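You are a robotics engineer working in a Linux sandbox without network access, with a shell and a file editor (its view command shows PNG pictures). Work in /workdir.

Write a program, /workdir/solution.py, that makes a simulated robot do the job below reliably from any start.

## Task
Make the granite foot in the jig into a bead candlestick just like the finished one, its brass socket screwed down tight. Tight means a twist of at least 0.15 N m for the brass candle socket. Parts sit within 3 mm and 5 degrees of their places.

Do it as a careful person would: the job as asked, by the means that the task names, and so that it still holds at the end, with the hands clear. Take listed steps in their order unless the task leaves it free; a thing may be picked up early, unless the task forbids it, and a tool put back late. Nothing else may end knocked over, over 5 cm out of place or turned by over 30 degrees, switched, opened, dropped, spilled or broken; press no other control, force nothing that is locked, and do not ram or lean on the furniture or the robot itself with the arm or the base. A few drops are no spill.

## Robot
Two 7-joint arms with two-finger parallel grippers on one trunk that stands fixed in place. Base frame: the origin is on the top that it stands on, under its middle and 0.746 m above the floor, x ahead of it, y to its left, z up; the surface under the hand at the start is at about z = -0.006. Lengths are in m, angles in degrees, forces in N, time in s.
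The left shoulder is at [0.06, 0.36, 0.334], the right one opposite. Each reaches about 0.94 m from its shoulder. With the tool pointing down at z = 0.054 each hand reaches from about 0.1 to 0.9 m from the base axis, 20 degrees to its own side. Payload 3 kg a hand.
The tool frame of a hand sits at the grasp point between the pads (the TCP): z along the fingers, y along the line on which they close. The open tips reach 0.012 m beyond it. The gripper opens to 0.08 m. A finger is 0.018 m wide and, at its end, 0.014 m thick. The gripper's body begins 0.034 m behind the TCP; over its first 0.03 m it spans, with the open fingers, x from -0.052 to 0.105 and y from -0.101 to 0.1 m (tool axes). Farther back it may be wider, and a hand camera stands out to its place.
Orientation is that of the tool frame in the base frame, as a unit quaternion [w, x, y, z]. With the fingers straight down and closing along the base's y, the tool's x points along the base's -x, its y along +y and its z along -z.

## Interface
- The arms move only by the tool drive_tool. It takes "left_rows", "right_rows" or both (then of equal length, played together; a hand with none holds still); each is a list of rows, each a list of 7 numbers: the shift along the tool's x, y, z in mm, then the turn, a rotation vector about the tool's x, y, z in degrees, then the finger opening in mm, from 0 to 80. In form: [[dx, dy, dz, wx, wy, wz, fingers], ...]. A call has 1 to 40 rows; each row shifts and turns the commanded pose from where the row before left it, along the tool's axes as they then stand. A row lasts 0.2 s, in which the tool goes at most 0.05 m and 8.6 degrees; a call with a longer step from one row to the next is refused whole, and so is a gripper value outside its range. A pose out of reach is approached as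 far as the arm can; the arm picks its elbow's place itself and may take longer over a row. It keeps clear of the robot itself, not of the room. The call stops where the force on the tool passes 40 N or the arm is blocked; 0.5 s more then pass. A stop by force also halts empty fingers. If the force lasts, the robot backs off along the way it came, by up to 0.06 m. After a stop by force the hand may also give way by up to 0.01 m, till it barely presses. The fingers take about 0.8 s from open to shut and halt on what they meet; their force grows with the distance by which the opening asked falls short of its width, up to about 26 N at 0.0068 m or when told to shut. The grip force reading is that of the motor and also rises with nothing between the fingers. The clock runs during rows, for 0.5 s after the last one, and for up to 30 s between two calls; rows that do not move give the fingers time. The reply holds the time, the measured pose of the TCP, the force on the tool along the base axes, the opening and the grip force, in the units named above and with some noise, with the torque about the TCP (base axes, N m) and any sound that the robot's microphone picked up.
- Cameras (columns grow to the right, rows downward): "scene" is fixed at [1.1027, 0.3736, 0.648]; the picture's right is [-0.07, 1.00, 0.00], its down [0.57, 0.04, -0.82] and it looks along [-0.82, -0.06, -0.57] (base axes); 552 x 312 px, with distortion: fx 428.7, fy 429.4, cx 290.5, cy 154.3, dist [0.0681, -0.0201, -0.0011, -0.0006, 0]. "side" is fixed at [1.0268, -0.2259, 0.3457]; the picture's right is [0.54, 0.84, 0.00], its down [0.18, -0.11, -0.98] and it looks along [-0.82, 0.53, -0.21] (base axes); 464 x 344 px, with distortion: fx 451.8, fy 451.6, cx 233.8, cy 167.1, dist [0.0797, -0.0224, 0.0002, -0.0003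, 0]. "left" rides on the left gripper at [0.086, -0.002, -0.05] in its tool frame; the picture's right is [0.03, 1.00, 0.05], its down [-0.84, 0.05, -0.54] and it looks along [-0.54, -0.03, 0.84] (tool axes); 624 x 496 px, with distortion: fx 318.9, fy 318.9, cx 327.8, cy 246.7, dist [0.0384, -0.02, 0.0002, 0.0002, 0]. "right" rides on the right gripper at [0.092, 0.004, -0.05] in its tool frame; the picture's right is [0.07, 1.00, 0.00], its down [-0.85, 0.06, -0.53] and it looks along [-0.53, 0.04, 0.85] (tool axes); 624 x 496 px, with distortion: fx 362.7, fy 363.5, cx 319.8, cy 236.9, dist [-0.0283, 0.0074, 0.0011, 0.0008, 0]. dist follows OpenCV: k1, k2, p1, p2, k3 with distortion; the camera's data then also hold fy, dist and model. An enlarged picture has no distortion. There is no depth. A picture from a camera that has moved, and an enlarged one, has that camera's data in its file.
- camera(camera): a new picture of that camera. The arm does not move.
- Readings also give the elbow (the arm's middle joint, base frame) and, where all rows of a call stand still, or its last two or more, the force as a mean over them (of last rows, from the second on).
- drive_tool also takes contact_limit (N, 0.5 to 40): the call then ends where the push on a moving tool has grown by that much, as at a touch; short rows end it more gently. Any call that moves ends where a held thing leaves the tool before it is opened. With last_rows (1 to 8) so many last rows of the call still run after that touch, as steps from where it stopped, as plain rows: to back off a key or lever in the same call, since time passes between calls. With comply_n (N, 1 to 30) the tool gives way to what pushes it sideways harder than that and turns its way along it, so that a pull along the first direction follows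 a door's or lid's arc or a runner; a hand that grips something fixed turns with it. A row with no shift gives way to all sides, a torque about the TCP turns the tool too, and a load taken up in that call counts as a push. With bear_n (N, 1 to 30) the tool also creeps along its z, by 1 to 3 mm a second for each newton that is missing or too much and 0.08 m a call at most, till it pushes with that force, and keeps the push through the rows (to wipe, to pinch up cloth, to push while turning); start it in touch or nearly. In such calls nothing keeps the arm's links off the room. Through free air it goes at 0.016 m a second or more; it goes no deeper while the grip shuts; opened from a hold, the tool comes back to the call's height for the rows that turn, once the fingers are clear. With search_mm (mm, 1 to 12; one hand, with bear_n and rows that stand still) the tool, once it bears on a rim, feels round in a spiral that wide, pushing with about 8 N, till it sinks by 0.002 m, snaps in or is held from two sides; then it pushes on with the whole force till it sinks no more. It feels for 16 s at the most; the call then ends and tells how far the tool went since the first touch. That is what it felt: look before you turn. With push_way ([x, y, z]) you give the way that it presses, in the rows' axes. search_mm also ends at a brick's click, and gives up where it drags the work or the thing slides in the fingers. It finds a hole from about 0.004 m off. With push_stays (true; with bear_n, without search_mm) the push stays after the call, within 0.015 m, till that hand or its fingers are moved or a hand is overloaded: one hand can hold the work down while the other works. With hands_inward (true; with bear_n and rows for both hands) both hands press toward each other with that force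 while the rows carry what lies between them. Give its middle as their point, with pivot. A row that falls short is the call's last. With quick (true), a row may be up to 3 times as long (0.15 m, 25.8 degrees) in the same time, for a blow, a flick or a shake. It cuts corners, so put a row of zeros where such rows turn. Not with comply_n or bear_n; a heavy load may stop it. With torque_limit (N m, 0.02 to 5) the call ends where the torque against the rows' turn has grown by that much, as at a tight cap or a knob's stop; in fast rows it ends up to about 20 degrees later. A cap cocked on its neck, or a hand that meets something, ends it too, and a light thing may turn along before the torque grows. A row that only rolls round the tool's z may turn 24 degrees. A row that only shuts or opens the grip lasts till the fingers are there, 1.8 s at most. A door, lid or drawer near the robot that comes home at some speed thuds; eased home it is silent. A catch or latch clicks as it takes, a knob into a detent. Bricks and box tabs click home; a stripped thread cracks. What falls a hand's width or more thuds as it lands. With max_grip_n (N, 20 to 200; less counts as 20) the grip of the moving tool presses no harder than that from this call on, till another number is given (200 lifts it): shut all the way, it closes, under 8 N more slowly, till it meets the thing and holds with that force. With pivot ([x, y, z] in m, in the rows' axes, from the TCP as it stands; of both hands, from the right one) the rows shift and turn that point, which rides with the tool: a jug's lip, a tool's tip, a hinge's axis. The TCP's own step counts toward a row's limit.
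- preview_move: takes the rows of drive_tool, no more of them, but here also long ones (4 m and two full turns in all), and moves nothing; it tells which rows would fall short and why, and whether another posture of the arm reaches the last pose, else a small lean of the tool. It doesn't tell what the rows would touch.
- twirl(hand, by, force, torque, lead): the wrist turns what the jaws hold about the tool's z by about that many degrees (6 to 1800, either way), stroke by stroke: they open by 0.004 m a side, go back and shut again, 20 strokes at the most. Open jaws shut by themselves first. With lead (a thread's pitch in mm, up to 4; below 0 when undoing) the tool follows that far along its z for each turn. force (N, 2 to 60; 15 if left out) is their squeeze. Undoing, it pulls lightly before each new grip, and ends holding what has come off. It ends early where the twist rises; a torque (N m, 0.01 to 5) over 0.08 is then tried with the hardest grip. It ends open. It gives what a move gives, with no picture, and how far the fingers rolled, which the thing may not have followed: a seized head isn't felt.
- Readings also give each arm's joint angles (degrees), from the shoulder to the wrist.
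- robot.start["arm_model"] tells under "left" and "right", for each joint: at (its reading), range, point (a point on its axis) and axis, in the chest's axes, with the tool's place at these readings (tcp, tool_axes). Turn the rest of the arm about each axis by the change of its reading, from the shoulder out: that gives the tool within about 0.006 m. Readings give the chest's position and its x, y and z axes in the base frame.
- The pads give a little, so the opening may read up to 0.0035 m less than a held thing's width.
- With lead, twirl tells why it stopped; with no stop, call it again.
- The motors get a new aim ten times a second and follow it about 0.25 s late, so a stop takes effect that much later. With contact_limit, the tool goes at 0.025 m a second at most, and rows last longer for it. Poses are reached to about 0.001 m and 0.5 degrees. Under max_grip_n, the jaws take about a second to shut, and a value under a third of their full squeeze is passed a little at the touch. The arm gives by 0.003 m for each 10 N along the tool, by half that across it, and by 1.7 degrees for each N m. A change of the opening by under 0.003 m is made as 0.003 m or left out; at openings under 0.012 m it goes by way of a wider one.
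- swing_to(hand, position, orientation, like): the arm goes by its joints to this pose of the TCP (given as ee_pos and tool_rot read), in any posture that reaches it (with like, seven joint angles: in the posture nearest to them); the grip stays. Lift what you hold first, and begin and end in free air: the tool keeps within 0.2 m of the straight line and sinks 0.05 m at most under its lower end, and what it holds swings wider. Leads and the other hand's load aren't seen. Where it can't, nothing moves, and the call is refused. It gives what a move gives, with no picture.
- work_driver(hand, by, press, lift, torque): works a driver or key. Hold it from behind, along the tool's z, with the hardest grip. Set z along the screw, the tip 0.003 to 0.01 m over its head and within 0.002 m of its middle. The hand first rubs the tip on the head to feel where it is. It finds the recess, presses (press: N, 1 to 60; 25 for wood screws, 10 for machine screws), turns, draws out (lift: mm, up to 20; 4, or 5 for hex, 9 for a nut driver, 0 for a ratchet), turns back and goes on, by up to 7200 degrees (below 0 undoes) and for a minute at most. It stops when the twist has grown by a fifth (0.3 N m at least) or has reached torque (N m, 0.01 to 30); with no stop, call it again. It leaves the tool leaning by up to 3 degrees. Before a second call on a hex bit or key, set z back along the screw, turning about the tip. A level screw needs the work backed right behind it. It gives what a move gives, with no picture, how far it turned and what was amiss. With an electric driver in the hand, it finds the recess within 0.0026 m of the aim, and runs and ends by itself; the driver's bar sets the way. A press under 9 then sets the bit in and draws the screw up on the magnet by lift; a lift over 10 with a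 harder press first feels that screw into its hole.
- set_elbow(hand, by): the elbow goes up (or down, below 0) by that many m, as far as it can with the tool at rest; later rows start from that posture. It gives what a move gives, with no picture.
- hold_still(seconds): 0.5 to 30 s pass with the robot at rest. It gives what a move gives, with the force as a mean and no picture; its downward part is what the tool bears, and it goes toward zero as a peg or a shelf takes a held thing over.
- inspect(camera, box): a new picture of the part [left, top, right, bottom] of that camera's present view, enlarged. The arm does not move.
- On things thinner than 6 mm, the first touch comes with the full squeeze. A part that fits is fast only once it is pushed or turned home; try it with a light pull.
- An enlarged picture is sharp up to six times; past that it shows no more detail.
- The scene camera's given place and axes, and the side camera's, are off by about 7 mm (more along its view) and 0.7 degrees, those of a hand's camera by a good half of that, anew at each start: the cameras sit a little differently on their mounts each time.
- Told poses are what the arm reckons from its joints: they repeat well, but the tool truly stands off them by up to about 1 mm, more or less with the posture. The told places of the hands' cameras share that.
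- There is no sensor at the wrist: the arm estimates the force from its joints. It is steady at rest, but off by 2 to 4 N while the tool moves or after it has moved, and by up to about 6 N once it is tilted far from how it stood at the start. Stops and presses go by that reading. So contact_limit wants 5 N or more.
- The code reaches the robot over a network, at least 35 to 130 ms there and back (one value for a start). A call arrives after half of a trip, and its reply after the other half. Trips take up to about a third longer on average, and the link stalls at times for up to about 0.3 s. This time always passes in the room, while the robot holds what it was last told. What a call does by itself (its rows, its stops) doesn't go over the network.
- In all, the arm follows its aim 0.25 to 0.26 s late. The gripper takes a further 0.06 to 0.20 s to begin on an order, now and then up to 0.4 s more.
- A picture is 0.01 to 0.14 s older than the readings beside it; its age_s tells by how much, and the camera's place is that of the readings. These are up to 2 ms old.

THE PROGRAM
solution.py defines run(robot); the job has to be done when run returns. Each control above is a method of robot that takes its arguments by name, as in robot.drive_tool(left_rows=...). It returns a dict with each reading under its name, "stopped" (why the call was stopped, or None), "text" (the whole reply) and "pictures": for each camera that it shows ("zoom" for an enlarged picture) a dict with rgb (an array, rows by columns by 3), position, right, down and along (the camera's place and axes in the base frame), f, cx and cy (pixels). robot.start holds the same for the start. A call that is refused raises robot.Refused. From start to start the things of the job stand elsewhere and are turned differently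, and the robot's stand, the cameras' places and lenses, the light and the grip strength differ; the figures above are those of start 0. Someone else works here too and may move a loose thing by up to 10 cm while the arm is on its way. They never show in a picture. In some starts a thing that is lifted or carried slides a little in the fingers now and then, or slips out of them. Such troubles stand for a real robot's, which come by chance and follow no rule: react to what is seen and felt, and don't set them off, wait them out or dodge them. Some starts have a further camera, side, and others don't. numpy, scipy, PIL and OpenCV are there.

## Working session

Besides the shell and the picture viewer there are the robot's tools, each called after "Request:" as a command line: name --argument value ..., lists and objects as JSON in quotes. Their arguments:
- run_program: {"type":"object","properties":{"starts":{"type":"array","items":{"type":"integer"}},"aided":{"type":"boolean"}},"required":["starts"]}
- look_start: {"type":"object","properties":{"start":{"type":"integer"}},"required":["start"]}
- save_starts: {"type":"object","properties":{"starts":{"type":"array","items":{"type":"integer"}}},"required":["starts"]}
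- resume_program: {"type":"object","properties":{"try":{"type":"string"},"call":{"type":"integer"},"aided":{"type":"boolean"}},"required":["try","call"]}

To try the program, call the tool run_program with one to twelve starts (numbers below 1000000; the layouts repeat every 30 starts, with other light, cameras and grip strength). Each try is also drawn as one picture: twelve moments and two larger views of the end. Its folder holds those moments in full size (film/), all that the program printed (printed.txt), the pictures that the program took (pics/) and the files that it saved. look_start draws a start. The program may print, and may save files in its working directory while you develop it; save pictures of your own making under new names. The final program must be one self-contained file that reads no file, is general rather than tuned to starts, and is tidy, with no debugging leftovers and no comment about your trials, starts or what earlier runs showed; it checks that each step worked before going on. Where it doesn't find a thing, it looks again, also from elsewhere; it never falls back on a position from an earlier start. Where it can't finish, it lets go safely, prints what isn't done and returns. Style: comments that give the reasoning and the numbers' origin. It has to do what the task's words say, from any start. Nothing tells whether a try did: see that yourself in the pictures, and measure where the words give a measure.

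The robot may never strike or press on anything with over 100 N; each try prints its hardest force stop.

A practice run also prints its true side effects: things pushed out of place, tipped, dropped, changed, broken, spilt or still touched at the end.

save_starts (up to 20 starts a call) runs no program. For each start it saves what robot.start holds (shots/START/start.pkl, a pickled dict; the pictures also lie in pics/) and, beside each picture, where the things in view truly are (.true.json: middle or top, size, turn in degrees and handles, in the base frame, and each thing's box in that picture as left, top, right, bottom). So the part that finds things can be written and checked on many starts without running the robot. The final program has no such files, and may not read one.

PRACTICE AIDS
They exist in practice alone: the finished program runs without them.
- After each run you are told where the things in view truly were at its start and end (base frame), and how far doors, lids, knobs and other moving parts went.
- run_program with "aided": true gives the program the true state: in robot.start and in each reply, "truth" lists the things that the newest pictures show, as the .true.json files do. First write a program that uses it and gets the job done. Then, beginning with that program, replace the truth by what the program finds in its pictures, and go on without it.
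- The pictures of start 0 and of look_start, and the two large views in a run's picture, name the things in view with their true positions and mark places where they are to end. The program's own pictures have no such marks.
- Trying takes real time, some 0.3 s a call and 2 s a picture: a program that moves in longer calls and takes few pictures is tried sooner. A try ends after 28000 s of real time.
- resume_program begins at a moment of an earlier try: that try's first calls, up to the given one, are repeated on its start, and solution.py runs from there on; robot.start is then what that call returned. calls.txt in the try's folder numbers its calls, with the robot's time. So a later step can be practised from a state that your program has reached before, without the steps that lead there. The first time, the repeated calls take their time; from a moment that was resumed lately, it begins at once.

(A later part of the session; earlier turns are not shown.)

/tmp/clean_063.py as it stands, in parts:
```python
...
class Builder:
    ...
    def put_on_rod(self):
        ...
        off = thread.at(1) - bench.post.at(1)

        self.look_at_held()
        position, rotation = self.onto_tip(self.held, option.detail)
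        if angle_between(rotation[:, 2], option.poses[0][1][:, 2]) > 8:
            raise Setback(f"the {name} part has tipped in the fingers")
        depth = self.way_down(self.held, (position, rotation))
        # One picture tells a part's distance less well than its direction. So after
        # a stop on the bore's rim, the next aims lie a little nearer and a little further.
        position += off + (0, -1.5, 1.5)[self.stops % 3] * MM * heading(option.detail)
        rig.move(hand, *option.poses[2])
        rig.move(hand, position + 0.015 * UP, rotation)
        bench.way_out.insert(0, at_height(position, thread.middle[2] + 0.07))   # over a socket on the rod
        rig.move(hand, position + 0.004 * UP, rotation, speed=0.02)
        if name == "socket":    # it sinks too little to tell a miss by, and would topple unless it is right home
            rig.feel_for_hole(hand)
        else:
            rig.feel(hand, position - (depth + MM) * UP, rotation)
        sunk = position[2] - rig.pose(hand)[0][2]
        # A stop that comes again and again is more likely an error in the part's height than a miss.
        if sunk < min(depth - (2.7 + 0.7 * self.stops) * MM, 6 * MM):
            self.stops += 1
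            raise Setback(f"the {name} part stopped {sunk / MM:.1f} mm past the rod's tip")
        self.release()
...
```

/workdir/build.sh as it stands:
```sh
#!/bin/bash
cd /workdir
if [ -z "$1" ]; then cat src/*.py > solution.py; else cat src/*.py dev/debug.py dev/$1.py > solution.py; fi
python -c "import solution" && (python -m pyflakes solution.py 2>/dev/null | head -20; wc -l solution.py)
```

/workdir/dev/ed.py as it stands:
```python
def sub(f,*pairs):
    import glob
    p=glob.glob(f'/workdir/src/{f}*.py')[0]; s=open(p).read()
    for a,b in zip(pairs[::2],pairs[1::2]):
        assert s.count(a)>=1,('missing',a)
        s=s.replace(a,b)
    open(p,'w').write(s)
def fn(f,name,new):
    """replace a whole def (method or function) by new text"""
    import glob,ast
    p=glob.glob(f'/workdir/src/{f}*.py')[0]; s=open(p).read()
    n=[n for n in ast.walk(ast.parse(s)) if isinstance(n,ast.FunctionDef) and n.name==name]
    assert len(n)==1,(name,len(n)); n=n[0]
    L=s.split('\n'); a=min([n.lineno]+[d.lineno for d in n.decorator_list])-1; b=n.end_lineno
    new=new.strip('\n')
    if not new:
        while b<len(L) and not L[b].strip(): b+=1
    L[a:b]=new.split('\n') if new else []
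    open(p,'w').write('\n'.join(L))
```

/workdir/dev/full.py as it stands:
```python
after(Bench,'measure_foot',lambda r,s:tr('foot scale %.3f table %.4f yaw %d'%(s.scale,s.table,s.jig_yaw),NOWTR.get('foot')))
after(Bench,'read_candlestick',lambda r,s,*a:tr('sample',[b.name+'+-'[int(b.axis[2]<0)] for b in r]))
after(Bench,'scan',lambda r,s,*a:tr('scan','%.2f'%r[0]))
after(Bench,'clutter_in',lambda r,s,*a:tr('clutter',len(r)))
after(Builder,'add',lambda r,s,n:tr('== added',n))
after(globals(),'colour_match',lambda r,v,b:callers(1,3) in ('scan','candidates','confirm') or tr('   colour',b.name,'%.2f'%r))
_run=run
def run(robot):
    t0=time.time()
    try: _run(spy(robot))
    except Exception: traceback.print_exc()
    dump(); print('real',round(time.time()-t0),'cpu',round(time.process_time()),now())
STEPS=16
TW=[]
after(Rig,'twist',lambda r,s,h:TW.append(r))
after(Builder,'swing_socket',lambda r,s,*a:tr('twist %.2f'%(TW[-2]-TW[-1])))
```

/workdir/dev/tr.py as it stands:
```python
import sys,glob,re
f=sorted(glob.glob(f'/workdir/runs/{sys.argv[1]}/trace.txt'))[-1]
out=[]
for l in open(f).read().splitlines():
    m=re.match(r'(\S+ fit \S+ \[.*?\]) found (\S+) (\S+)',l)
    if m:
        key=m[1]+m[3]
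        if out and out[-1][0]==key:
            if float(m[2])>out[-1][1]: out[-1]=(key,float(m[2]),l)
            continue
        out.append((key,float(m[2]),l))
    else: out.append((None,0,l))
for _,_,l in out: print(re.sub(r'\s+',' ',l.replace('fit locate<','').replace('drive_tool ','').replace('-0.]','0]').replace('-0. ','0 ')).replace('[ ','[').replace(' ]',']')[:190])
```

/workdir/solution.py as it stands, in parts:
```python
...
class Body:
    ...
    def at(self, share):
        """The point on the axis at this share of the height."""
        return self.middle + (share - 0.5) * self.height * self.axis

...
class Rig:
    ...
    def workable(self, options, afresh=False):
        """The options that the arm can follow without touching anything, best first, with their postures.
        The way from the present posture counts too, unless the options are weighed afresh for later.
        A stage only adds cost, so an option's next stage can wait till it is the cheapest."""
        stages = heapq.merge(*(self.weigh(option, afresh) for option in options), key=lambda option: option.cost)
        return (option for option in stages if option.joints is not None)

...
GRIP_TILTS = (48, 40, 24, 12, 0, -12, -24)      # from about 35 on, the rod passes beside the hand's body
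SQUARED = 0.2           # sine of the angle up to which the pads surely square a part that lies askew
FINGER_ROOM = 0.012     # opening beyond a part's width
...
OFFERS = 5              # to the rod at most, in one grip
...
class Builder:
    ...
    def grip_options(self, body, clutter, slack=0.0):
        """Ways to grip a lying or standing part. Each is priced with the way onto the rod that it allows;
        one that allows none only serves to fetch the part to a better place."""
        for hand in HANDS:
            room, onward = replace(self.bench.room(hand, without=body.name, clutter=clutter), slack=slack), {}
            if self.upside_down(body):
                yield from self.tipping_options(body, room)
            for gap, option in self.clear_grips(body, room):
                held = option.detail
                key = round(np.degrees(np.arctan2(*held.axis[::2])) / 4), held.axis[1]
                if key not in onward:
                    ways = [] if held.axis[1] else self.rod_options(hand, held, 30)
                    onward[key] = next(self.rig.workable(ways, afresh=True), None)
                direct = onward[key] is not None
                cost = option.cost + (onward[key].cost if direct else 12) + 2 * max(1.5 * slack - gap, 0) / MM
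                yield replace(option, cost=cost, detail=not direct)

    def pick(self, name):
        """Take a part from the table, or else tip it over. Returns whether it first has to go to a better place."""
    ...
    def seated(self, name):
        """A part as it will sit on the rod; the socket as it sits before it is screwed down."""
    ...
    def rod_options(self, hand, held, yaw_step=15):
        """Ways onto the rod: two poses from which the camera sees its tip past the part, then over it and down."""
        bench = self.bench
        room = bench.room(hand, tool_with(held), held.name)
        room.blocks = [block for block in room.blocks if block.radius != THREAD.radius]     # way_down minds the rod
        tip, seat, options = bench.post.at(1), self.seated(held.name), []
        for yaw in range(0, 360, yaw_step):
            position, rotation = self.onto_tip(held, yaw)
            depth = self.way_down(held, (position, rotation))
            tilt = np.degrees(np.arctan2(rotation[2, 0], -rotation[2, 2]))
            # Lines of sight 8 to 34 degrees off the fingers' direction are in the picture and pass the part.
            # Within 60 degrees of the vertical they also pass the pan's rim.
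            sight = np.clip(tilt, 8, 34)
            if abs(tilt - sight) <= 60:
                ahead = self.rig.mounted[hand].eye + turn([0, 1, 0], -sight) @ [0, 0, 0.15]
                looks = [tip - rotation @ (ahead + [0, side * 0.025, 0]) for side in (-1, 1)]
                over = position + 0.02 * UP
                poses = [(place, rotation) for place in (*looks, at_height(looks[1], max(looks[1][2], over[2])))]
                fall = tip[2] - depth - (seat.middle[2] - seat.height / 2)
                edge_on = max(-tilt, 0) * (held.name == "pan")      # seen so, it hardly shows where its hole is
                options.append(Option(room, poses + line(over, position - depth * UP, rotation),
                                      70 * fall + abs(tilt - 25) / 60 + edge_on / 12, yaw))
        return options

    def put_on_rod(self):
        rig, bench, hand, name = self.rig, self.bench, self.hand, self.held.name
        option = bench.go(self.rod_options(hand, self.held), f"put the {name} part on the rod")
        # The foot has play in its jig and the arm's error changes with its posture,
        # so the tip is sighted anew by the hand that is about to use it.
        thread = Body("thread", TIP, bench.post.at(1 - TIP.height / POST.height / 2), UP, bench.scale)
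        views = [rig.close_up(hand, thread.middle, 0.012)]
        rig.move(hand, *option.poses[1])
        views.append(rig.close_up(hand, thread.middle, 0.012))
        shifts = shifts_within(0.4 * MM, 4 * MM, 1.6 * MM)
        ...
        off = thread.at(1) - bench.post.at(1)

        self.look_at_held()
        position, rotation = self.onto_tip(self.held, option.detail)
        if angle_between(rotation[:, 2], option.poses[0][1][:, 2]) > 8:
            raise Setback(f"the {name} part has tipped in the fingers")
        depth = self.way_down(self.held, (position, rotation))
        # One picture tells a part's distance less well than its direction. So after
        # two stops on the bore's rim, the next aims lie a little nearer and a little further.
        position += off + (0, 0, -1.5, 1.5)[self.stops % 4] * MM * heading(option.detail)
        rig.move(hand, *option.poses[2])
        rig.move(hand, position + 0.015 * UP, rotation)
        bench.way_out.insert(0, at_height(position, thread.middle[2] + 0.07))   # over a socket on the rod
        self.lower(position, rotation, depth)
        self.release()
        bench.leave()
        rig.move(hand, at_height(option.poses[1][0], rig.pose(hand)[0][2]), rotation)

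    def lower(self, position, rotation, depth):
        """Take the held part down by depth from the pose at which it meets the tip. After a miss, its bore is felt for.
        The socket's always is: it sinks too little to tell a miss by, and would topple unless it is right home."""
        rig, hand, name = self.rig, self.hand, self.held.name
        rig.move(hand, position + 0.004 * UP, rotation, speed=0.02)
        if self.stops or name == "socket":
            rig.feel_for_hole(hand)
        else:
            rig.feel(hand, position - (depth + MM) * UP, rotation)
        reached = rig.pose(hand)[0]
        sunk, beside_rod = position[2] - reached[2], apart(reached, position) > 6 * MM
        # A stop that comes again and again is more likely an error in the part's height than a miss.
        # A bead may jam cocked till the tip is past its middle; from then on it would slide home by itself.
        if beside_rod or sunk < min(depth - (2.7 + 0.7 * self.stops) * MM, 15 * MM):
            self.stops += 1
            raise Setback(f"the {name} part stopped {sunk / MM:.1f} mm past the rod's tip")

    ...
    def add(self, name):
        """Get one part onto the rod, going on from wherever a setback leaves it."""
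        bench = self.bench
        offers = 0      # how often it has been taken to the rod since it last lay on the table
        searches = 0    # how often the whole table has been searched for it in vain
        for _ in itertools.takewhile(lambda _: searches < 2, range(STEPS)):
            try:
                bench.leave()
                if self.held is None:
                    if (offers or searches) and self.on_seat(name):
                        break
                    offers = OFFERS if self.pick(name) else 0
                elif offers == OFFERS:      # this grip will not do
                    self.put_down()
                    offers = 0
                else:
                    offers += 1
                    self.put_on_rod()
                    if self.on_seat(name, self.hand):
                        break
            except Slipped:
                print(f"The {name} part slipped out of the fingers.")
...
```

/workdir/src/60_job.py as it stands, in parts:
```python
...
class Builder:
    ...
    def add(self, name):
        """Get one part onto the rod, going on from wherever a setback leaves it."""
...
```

```bash
cd /workdir/dev && cat > e.py <<'E'
from ed import *
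sub('60',
'# two stops on the bore','# a stop on the bore',
'(0, 0, -1.5, 1.5)[self.stops % 4]','(0, -1.5, 1.5)[self.stops % 3]',
'''        """Take the held part down by depth from the pose at which it meets the tip. After a miss, its bore is felt for.
        The socket's always is: it sinks too little to tell a miss by, and would topple unless it is right home."""
''','''        """Take the held part down the rod by depth, from the pose at which it meets the tip."""
''',
'''        if self.stops or name == "socket":
''','''        if name == "socket":    # it sinks too little to tell a miss by, and would topple unless it is right home
''',
'''        tip, seat, options = bench.post.at(1), self.seated(held.name), []
''','''        tip, seat, options = bench.post.at(1), self.seated(held.name), []
        least_tilt = CONE_TILT if held.name in CONES else -90
''',
'if abs(tilt - sight) <= 60:','if abs(tilt - sight) <= 60 and tilt > least_tilt:',
'''                edge_on = max(-tilt, 0) * (held.name == "pan")      # seen so, it hardly shows where its hole is
''','',
' + edge_on / 12, yaw))',', yaw))',
'''SQUARED = 0.2 ''','''CONES = ("yellow", "blue", "pan")               # seen level from the side, these hardly show how far off they are
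CONE_TILT = -10         # at this tilt, the camera still looks 20 degrees down on a part in the hand
SQUARED = 0.2 ''',
'''                elif offers == OFFERS:      # this grip will not do
''','''                elif offers == OFFERS or not self.way_on(self.hand, self.held):     # this grip will not do
''',
'''                    offers = OFFERS if self.pick(name) else 0
''','''                    offers = 0
                    self.pick(name)
''',
'''                if key not in onward:
                    ways = [] if held.axis[1] else self.rod_options(hand, held, 30)
                    onward[key] = next(self.rig.workable(ways, afresh=True), None)
''','''                if key not in onward:
                    onward[key] = None if held.axis[1] else self.way_on(hand, held, 30)
''',
'''    def put_on_rod(self):
''','''    def way_on(self, hand, held, yaw_step=15):
        """The best workable way onto the rod for a part that is held so, or None."""
        return next(self.rig.workable(self.rod_options(hand, held, yaw_step), afresh=True), None)

    def put_on_rod(self):
''')
# an askew grip must still go to a better place first, so pick keeps telling that
sub('60','''                    offers = 0
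                    self.pick(name)
''','''                    offers = OFFERS if self.pick(name) else 0
''')
E
PYTHONPATH=. python e.py; cd ..; ./build.sh; diff /tmp/clean_063.py solution.py; awk 'length>120' solution.py; sed -i '/^STEPS=16/d' dev/full.py; ./build.sh full
```

```text
2226 solution.py
1158c1158
<         if np.linalg.norm(self.pose(hand)[0] - position) > 4 * MM:
---
>         if np.linalg.norm(self.pose(hand)[0] - position) > 6 * MM:     # more than the arm springs back after a push
1704a1705,1706
> CONES = ("yellow", "blue", "pan")               # seen level from the side, these hardly show how far off they are
> CONE_TILT = -10         # at this tilt, the camera still looks 20 degrees down on a part in the hand
1845,1846c1847
<                     ways = [] if held.axis[1] else self.rod_options(hand, held, 30)
<                     onward[key] = next(self.rig.workable(ways, afresh=True), None)
---
>                     onward[key] = None if held.axis[1] else self.way_on(hand, held, 30)
1933c1934,1935
<         """Set the part on a free place, the same way up as it was picked up."""
---
>         """Set the part on a free place, the same way up as it was picked up.
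>         If it has tipped in the fingers so far that the hand cannot do that, another way up has to do."""
1937c1939
<         held, lay, yaws = self.held, bench.loose[self.held.name], range(0, 360, 30)
---
>         held, lay = self.held, bench.loose[self.held.name]
1938a1941
>         choices = [self.gripped_with, tool_rotation(0, 0)]
1940,1944c1943,1946
<             rotations = [rotation_for(held.axis, lay.axis, yaw) for yaw in yaws]
<         else:
<             rotations = [turn(UP, yaw) @ self.gripped_with for yaw in yaws]
<         options = []
<         for (ease, spot), rotation in itertools.product(self.free_spots(), rotations):
---
>             choices.insert(0, rotation_for(held.axis, np.sign(held.axis @ self.gripped_with[2]) * UP, 0))
>         options, yaws = [], range(0, 360, 30)
>         for (ease, spot), (rank, choice), yaw in itertools.product(self.free_spots(), enumerate(choices), yaws):
>             rotation = turn(UP, yaw) @ choice
1951c1953
<                 options.append(Option(room, poses, 10 * (1 - ease) + 200 * short))
---
>                 options.append(Option(room, poses, 10 * (1 - ease) + 200 * short + 8 * rank))
1990a1993
>         least_tilt = CONE_TILT if held.name in CONES else -90
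1998c2001
<             if abs(tilt - sight) <= 60:
---
>             if abs(tilt - sight) <= 60 and tilt > least_tilt:
2004d2006
<                 edge_on = max(-tilt, 0) * (held.name == "pan")      # seen so, it hardly shows where its hole is
2006c2008
<                                       70 * fall + abs(tilt - 25) / 60 + edge_on / 12, yaw))
---
>                                       70 * fall + abs(tilt - 25) / 60, yaw))
2008a2011,2014
>     def way_on(self, hand, held, yaw_step=15):
>         """The best workable way onto the rod for a part that is held so, or None."""
>         return next(self.rig.workable(self.rod_options(hand, held, yaw_step), afresh=True), None)
> 
2034a2041,2048
>         self.lower(position, rotation, depth)
>         self.release()
>         bench.leave()
>         rig.move(hand, at_height(option.poses[1][0], rig.pose(hand)[0][2]), rotation)
> 
>     def lower(self, position, rotation, depth):
>         """Take the held part down the rod by depth, from the pose at which it meets the tip."""
>         rig, hand, name = self.rig, self.hand, self.held.name
2040c2054,2055
<         sunk = position[2] - rig.pose(hand)[0][2]
---
>         reached = rig.pose(hand)[0]
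>         sunk, beside_rod = position[2] - reached[2], apart(reached, position) > 6 * MM
2042c2057,2058
<         if sunk < min(depth - (2.7 + 0.7 * self.stops) * MM, 6 * MM):
---
>         # A bead may jam cocked till the tip is past its middle; from then on it would slide home by itself.
>         if beside_rod or sunk < min(depth - (2.7 + 0.7 * self.stops) * MM, 15 * MM):
2045,2047d2060
<         self.release()
<         bench.leave()
<         rig.move(hand, at_height(option.poses[1][0], rig.pose(hand)[0][2]), rotation)
2072c2085
<                 elif offers == OFFERS:      # this grip will not do
---
>                 elif offers == OFFERS or not self.way_on(self.hand, self.held):     # this grip will not do
2138,2139c2151,2152
<         views = [rig.close_up(hand, socket.middle, 0.03)]
<         seen, found = locate(views, [socket], MM, shifts_within(MM, 4 * MM), shift=(3, 3, 0.5), lean=3, grow=0.005)
---
>         views, shifts = [rig.close_up(hand, socket.middle, 0.03)], shifts_within(MM, 4 * MM, 2 * MM)
>         seen, found = locate(views, [socket], MM, shifts, 8, shift=(3, 3, 1), lean=3, grow=0.005)
2321 solution.py
```

```bash
cd /workdir && grep -E "went put the (pan|yellow|blue) part on the rod .* tilt -(1[0-9]|[2-9][0-9])" runs/0[3-6]*/trace.txt | awk -F'[/ ]' '{print $2,$8,$13,$17}' | sort | uniq -c | tr -s ' ' | tr '\n' ';'; echo; python - <<'E'
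import glob,re,collections
S=collections.defaultdict(lambda:collections.defaultdict(set))
for f in glob.glob('runs/0[2-6]*/trace.txt'):
    lay=int(re.search(r'start(\d+)',f)[1])%30
    for m in re.finditer(r'went put the (pan|yellow|blue) part on the rod .* tilt (-?\d+)',open(f).read()): S[lay][m[1]].add(int(m[2]))
print('layouts lacking a logged tilt > -10:',[(l,n,sorted(S[l][n])) for l in range(30) for n in ('pan','yellow','blue') if not any(t>-10 for t in S[l][n])])
E
```

```text
 1 032_start46 yellow right -12; 1 032_start46 yellow right -14; 1 032_start85 yellow left -28; 1 034_start71 blue right -12; 1 034_start85 yellow left -28; 1 044_start106 yellow right -24; 2 044_start96 pan left -24; 1 050_start109 blue right -26; 1 050_start115 yellow left -28; 2 051_start126 pan left -24; 3 051_start126 pan left -25; 1 064_start226 yellow right -27; 1 064_start226 yellow right -28; 1 068_start226 yellow right -10; 1 068_start226 yellow right -13; 1 068_start226 yellow right -17; 1 068_start226 yellow right -19; 1 068_start226 yellow right -22; 1 068_start226 yellow right -26; 1 068_start226 yellow right -28; 1 068_start226 yellow right -30; 1 068_start226 yellow right -32;
layouts lacking a logged tilt > -10: []
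```

Request:
run_program --starts '[226,115,126,109,225,46]' --aided true

```text
start 226: the program ran to its end; ended at 899 s after 412 calls; force stops 0; side effects: none; picture: runs/069_start226/film.png
truly, at the start (base frame, m): teal clay bead middle [0.407, 0.231, 0.01], turned -109.0 degrees; cream clay bead middle [0.282, -0.084, 0.007], turned -30.0 degrees; red clay bead middle [0.386, 0.183, 0.011], turned -34.0 degrees; yellow clay bead middle [0.191, 0.285, 0.008], turned -111.0 degrees; blue clay bead middle [0.162, 0.037, 0.008], turned -79.0 degrees; enamel drip pan middle [0.469, 0.158, 0.003], turned 97.0 degrees; brass candle socket middle [0.372, 0.308, 0.011], turned -44.0 degrees; sample sign middle [0.586, 0.149, 0.015], turned -171.0 degrees; finished candlestick middle [0.46, -0.058, 0.087], turned -106.0 degrees; purple clay bead middle [0.474, 0.278, 0.01], turned 166.0 degrees; green clay bead middle [0.277, 0.323, 0.011], turned -163.0 degrees; granite foot middle [0.23, 0.143, 0.082], turned -142.0 degrees
truly, at the end (base frame, m): teal clay bead middle [0.23, 0.143, 0.044], turned -153.0 degrees; cream clay bead middle [0.23, 0.143, 0.066], turned 3.0 degrees; red clay bead middle [0.23, 0.143, 0.09], turned 22.0 degrees; yellow clay bead middle [0.23, 0.143, 0.114], turned -40.0 degrees; blue clay bead middle [0.23, 0.143, 0.136], turned -110.0 degrees; enamel drip pan middle [0.23, 0.143, 0.152], turned 117.0 degrees; brass candle socket middle [0.23, 0.143, 0.167], turned 108.0 degrees
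Setback: the blue part stopped -0.7 mm past the rod's tip.
The candlestick is built and its socket is tight.
real 1295 cpu 171 899/142

start 115: the program ran to its end; ended at 905 s after 449 calls; force stops 0; side effects: none; picture: runs/069_start115/film.png
truly, at the start (base frame, m): teal clay bead middle [0.345, -0.012, 0.01], turned -130.0 degrees; cream clay bead middle [0.075, -0.202, 0.007], turned 3.0 degrees; red clay bead middle [0.272, 0.184, 0.012], turned 179.0 degrees; yellow clay bead middle [0.054, -0.064, 0.008], turned 119.0 degrees; blue clay bead middle [0.286, 0.114, 0.008], turned -159.0 degrees; enamel drip pan middle [0.269, -0.195, 0.002], turned -71.0 degrees; brass candle socket middle [0.164, -0.243, 0.012], turned 137.0 degrees; letter y block middle [0.564, 0.363, 0.007], turned 59.0 degrees; letter e block middle [0.628, 0.324, 0.007], turned 52.0 degrees; letter o block middle [0.523, 0.43, 0.007], turned 50.0 degrees; letter d block middle [0.704, 0.321, 0.008], turned 88.0 degrees; letter h block middle [0.63, 0.434, 0.007], turned 56.0 degrees; letter s block middle [0.571, 0.479, 0.009], turned 44.0 degrees; letter a block middle [0.687, 0.472, 0.008], turned 55.0 degrees; letter d block middle [0.531, 0.555, 0.008], turned 58.0 degrees
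truly, at the end (base frame, m): teal clay bead middle [0.201, -0.033, 0.047], turned -101.0 degrees; cream clay bead middle [0.201, -0.034, 0.072], turned 162.0 degrees; red clay bead middle [0.201, -0.033, 0.098], turned 168.0 degrees; yellow clay bead middle [0.2, -0.034, 0.125], turned 122.0 degrees; blue clay bead middle [0.201, -0.034, 0.149], turned 177.0 degrees; enamel drip pan middle [0.2, -0.034, 0.166], turned -92.0 degrees; brass candle socket middle [0.201, -0.034, 0.183], turned -128.0 degrees
Setback: the teal part is no longer where it was seen.
The candlestick is built and its socket is tight.
real 1209 cpu 214 905/156

start 126: the program ran to its end; ended at 768 s after 383 calls; force stops 0; side effects: none; picture: runs/069_start126/film.png
truly, at the start (base frame, m): teal clay bead middle [0.361, 0.251, 0.003], turned 38.0 degrees; cream clay bead middle [0.306, -0.253, 0.001], turned -27.0 degrees; red clay bead middle [0.34, 0.082, 0.005], turned -59.0 degrees; yellow clay bead middle [0.338, -0.093, 0.002], turned -80.0 degrees; blue clay bead middle [0.271, -0.198, 0.002], turned 89.0 degrees; enamel drip pan middle [0.094, -0.066, -0.004], turned -102.0 degrees; brass candle socket middle [0.279, 0.076, 0.005], turned -122.0 degrees; swift leaflet middle [0.562, 0.534, 0.134], turned 174.0 degrees; finished candlestick middle [0.54, -0.068, 0.085], turned -111.0 degrees; sample sign middle [0.526, 0.144, 0.01], turned -61.0 degrees; purple clay bead middle [0.262, 0.286, 0.003], turned -94.0 degrees
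truly, at the end (base frame, m): teal clay bead middle [0.231, -0.047, 0.036], turned 18.0 degrees; cream clay bead middle [0.231, -0.047, 0.057], turned -85.0 degrees; red clay bead middle [0.231, -0.047, 0.08], turned -65.0 degrees; yellow clay bead middle [0.231, -0.047, 0.104], turned -114.0 degrees; blue clay bead middle [0.231, -0.047, 0.124], turned 88.0 degrees; enamel drip pan middle [0.231, -0.047, 0.14], turned -85.0 degrees; brass candle socket middle [0.231, -0.047, 0.154], turned -41.0 degrees
The candlestick is built and its socket is tight.
real 1129 cpu 177 768/136

start 109: the program ran to its end; ended at 828 s after 407 calls; force stops 0; side effects: none; picture: runs/069_start109/film.png
truly, at the start (base frame, m): teal clay bead middle [0.13, -0.202, 0.01], turned 19.0 degrees; cream clay bead middle [0.258, -0.457, 0.007], turned -118.0 degrees; red clay bead middle [0.355, -0.517, 0.011], turned 35.0 degrees; yellow clay bead middle [0.51, -0.311, 0.008], turned 32.0 degrees; blue clay bead middle [0.519, -0.118, 0.008], turned -47.0 degrees; enamel drip pan middle [0.417, -0.433, 0.002], turned 118.0 degrees; brass candle socket middle [0.286, -0.397, 0.011], turned -89.0 degrees; sample sign middle [0.313, -0.643, 0.016], turned 120.0 degrees; finished candlestick middle [0.136, -0.522, 0.083], turned 117.0 degrees; green clay bead middle [0.488, -0.374, 0.011], turned 91.0 degrees; granite foot middle [0.352, -0.299, 0.083], turned 133.0 degrees; purple clay bead middle [0.621, -0.526, 0.01], turned 142.0 degrees
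truly, at the end (base frame, m): teal clay bead middle [0.352, -0.298, 0.044], turned -1.0 degrees; cream clay bead middle [0.352, -0.298, 0.067], turned -151.0 degrees; red clay bead middle [0.352, -0.299, 0.091], turned 48.0 degrees; yellow clay bead middle [0.352, -0.298, 0.116], turned 5.0 degrees; blue clay bead middle [0.352, -0.299, 0.138], turned -58.0 degrees; enamel drip pan middle [0.352, -0.299, 0.154], turned 140.0 degrees; brass candle socket middle [0.352, -0.299, 0.17], turned 51.0 degrees
Setback: the fingers shut to 0 mm, which is not the cream part's width.
The candlestick is built and its socket is tight.
real 1168 cpu 192 828/148

start 225: the program ran to its end; ended at 870 s after 459 calls; force stops 0; side effects: none; picture: runs/069_start225/film.png
truly, at the start (base frame, m): teal clay bead middle [0.365, 0.487, 0.009], turned -119.0 degrees; cream clay bead middle [0.093, 0.505, 0.005], turned -9.0 degrees; red clay bead middle [0.354, 0.419, 0.01], turned -65.0 degrees; yellow clay bead middle [0.416, 0.383, 0.006], turned 109.0 degrees; blue clay bead middle [0.251, 0.554, 0.006], turned -8.0 degrees; enamel drip pan middle [0.275, 0.662, 0.001], turned 17.0 degrees; brass candle socket middle [0.31, 0.325, 0.01], turned 54.0 degrees; green clay bead middle [0.176, 0.617, 0.01], turned -104.0 degrees; purple clay bead middle [0.278, 0.762, 0.009], turned -92.0 degrees; letter o block middle [0.34, -0.042, 0.014], turned 75.0 degrees; letter d block middle [0.429, -0.13, 0.007], turned -73.0 degrees
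truly, at the end (base frame, m): teal clay bead middle [0.224, 0.46, 0.045], turned 117.0 degrees; cream clay bead middle [0.224, 0.46, 0.068], turned -68.0 degrees; red clay bead middle [0.225, 0.46, 0.094], turned 44.0 degrees; yellow clay bead middle [0.225, 0.46, 0.12], turned 170.0 degrees; blue clay bead middle [0.225, 0.46, 0.142], turned -76.0 degrees; enamel drip pan middle [0.225, 0.46, 0.159], turned -9.0 degrees; brass candle socket middle [0.225, 0.461, 0.176], turned -22.0 degrees
The candlestick is built and its socket is tight.
real 1238 cpu 173 870/145

start 46: the program ran to its end; ended at 906 s after 414 calls; force stops 0; side effects: none; picture: runs/069_start46/film.png
truly, at the start (base frame, m): teal clay bead middle [0.407, 0.231, 0.01], turned -109.0 degrees; cream clay bead middle [0.282, -0.084, 0.007], turned -30.0 degrees; red clay bead middle [0.386, 0.183, 0.011], turned -34.0 degrees; yellow clay bead middle [0.191, 0.285, 0.008], turned -111.0 degrees; blue clay bead middle [0.162, 0.037, 0.008], turned -79.0 degrees; enamel drip pan middle [0.469, 0.158, 0.003], turned 97.0 degrees; brass candle socket middle [0.372, 0.308, 0.011], turned -44.0 degrees; finished candlestick middle [0.46, -0.058, 0.087], turned -106.0 degrees; sample sign middle [0.586, 0.149, 0.015], turned -171.0 degrees; green clay bead middle [0.277, 0.323, 0.011], turned -163.0 degrees; purple clay bead middle [0.474, 0.278, 0.01], turned 166.0 degrees
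truly, at the end (base frame, m): teal clay bead middle [0.231, 0.143, 0.044], turned -142.0 degrees; cream clay bead middle [0.231, 0.143, 0.066], turned 14.0 degrees; red clay bead middle [0.231, 0.144, 0.09], turned -2.0 degrees; yellow clay bead middle [0.23, 0.144, 0.114], turned -76.0 degrees; blue clay bead middle [0.231, 0.144, 0.136], turned -128.0 degrees; enamel drip pan middle [0.231, 0.144, 0.151], turned 146.0 degrees; brass candle socket middle [0.23, 0.143, 0.167], turned 117.0 degrees
Setback: the fingers shut to 0 mm, which is not the cream part's width.
The candlestick is built and its socket is tight.
real 1385 cpu 190 906/151
```

```bash
cd /workdir && python dev/tr.py 069_start226 | sed -n '/added red/,/added blue/p' | grep -E "locate_held|put_on_rod|lower|went (grip|put)|added" | cut -c1-150; grep -h "locate<screw_down" runs/069_start225/trace.txt | sort -k6 -r | head -1 | tr -s ' ' | cut -c1-160; grep -c "part down" runs/069_*/trace.txt | tr '\n' ' '; ./build.sh; python - <<'E'
import ast,collections,re
s=open('/workdir/solution.py').read(); t=ast.parse(s)
words=collections.Counter(re.findall(r'[A-Za-z_]\w*',s))
names=[n.name for n in ast.walk(t) if isinstance(n,(ast.FunctionDef,ast.ClassDef))]+[x.id for n in t.body if isinstance(n,ast.Assign) for g in n.targets for x in ast.walk(g) if isinstance(x,ast.Name)]
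print('unused:',[n for n in names if words[n]<2])
for f in ast.walk(t):
    if isinstance(f,ast.FunctionDef):
        st={x.id for x in ast.walk(f) if isinstance(x,ast.Name) and isinstance(x.ctx,ast.Store)}; ld={x.id for x in ast.walk(f) if isinstance(x,ast.Name) and isinstance(x.ctx,ast.Load)}
        if st-ld-{'_'}: print(f.name,st-ld-{'_'})
print(max(map(len,s.split('\n'))))
E
```

```text
312/92 == added red
343/97 went grip the yellow part right cost 4.8 tilt 40 False [25. 62. 53. 97. -9. 48. 82.] gap 6.5 
359/98 went put the yellow part on the rod right cost 1.8 tilt 40 60 [62. 42. 11. 74. 1. 104. 13.] gap 7.9 
361/100 put_on_rod [98, 99] found 0.63 thread at [231.3 143.4 152.8] axis [0. 0 1.] s 0.994 err [1.3 0.4 -0.5]
361/101 locate_held [100] found 0.73 yellow at [281.6 173.7 208.3] axis [-0.03 -0.03 1.] s 0.954 err [0.6 -0.3 3.3]
369/101 feel<lower at [234.7 147.3 122.4] w 25.7 g 17.6 F [-0.6, 0.2, 3.2] stopped in row 12 (right hand): the force on the tool changed by as mu 
376/102 == added yellow
393/107 went grip the blue part right cost 1.1 tilt 12 False [71. 12. 3. 146. 5. 34. 13.] gap 23.6 
406/108 went put the blue part on the rod right cost 1.0 tilt 13 15 [64. 18. 0 106. 11. 65. 43.] gap 10.4 
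408/110 put_on_rod [108, 109] found 0.68 thread at [232.3 143.8 153.6] axis [0 0 1.] s 0.979 err [1.3 0.8 0.2]
408/111 locate_held [110] found 0.63 blue at [307.2 133.7 241.7] axis [0.33 0.03 0.94] s 0.959 err [-5.8 -1.3 8.7]
415/111 feel<lower at [236.1 144.1 177.4] w 26.8 g 17.2 F [0.8, -0.8, -0.7] stopped in row 3 (right hand): the force on the tool changed by as muc 
415/111 !! lower<put_on_rod the blue part stopped -0.7 mm past the rod's tip
422/111 went put the blue part on the rod right cost 1.0 tilt 12 30 [39. 23. 30. 102. -4. 67. 40.] gap 11.3 
424/113 put_on_rod [111, 112] found 0.69 thread at [232.4 143.9 153.2] axis [0 0 1.] s 0.984 err [1.4 0.9 -0.1]
424/114 locate_held [113] found 0.58 blue at [309.4 154.9 240.8] axis [0.36 0.16 0.92] s 0.951 err [-2.6 -2.1 5.8]
432/114 feel<lower at [232.3 144.2 145.5] w 26.8 g 17.0 F [-0.8, 0.1, 1.0] stopped in row 8 (right hand): the force on the tool changed by as muc 
441/115 == added blue
634/141 fit locate<screw_down [140] found 0.64 socket at [225.2 461. 180.7] axis [-0. -0. 1.] s 1.028 err [ 0.2 0. -0.3]
runs/069_start109/trace.txt:0 runs/069_start115/trace.txt:1 runs/069_start126/trace.txt:0 runs/069_start225/trace.txt:0 runs/069_start226/trace.txt:0 runs/069_start46/trace.txt:0 2226 solution.py
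unused: []
120
```

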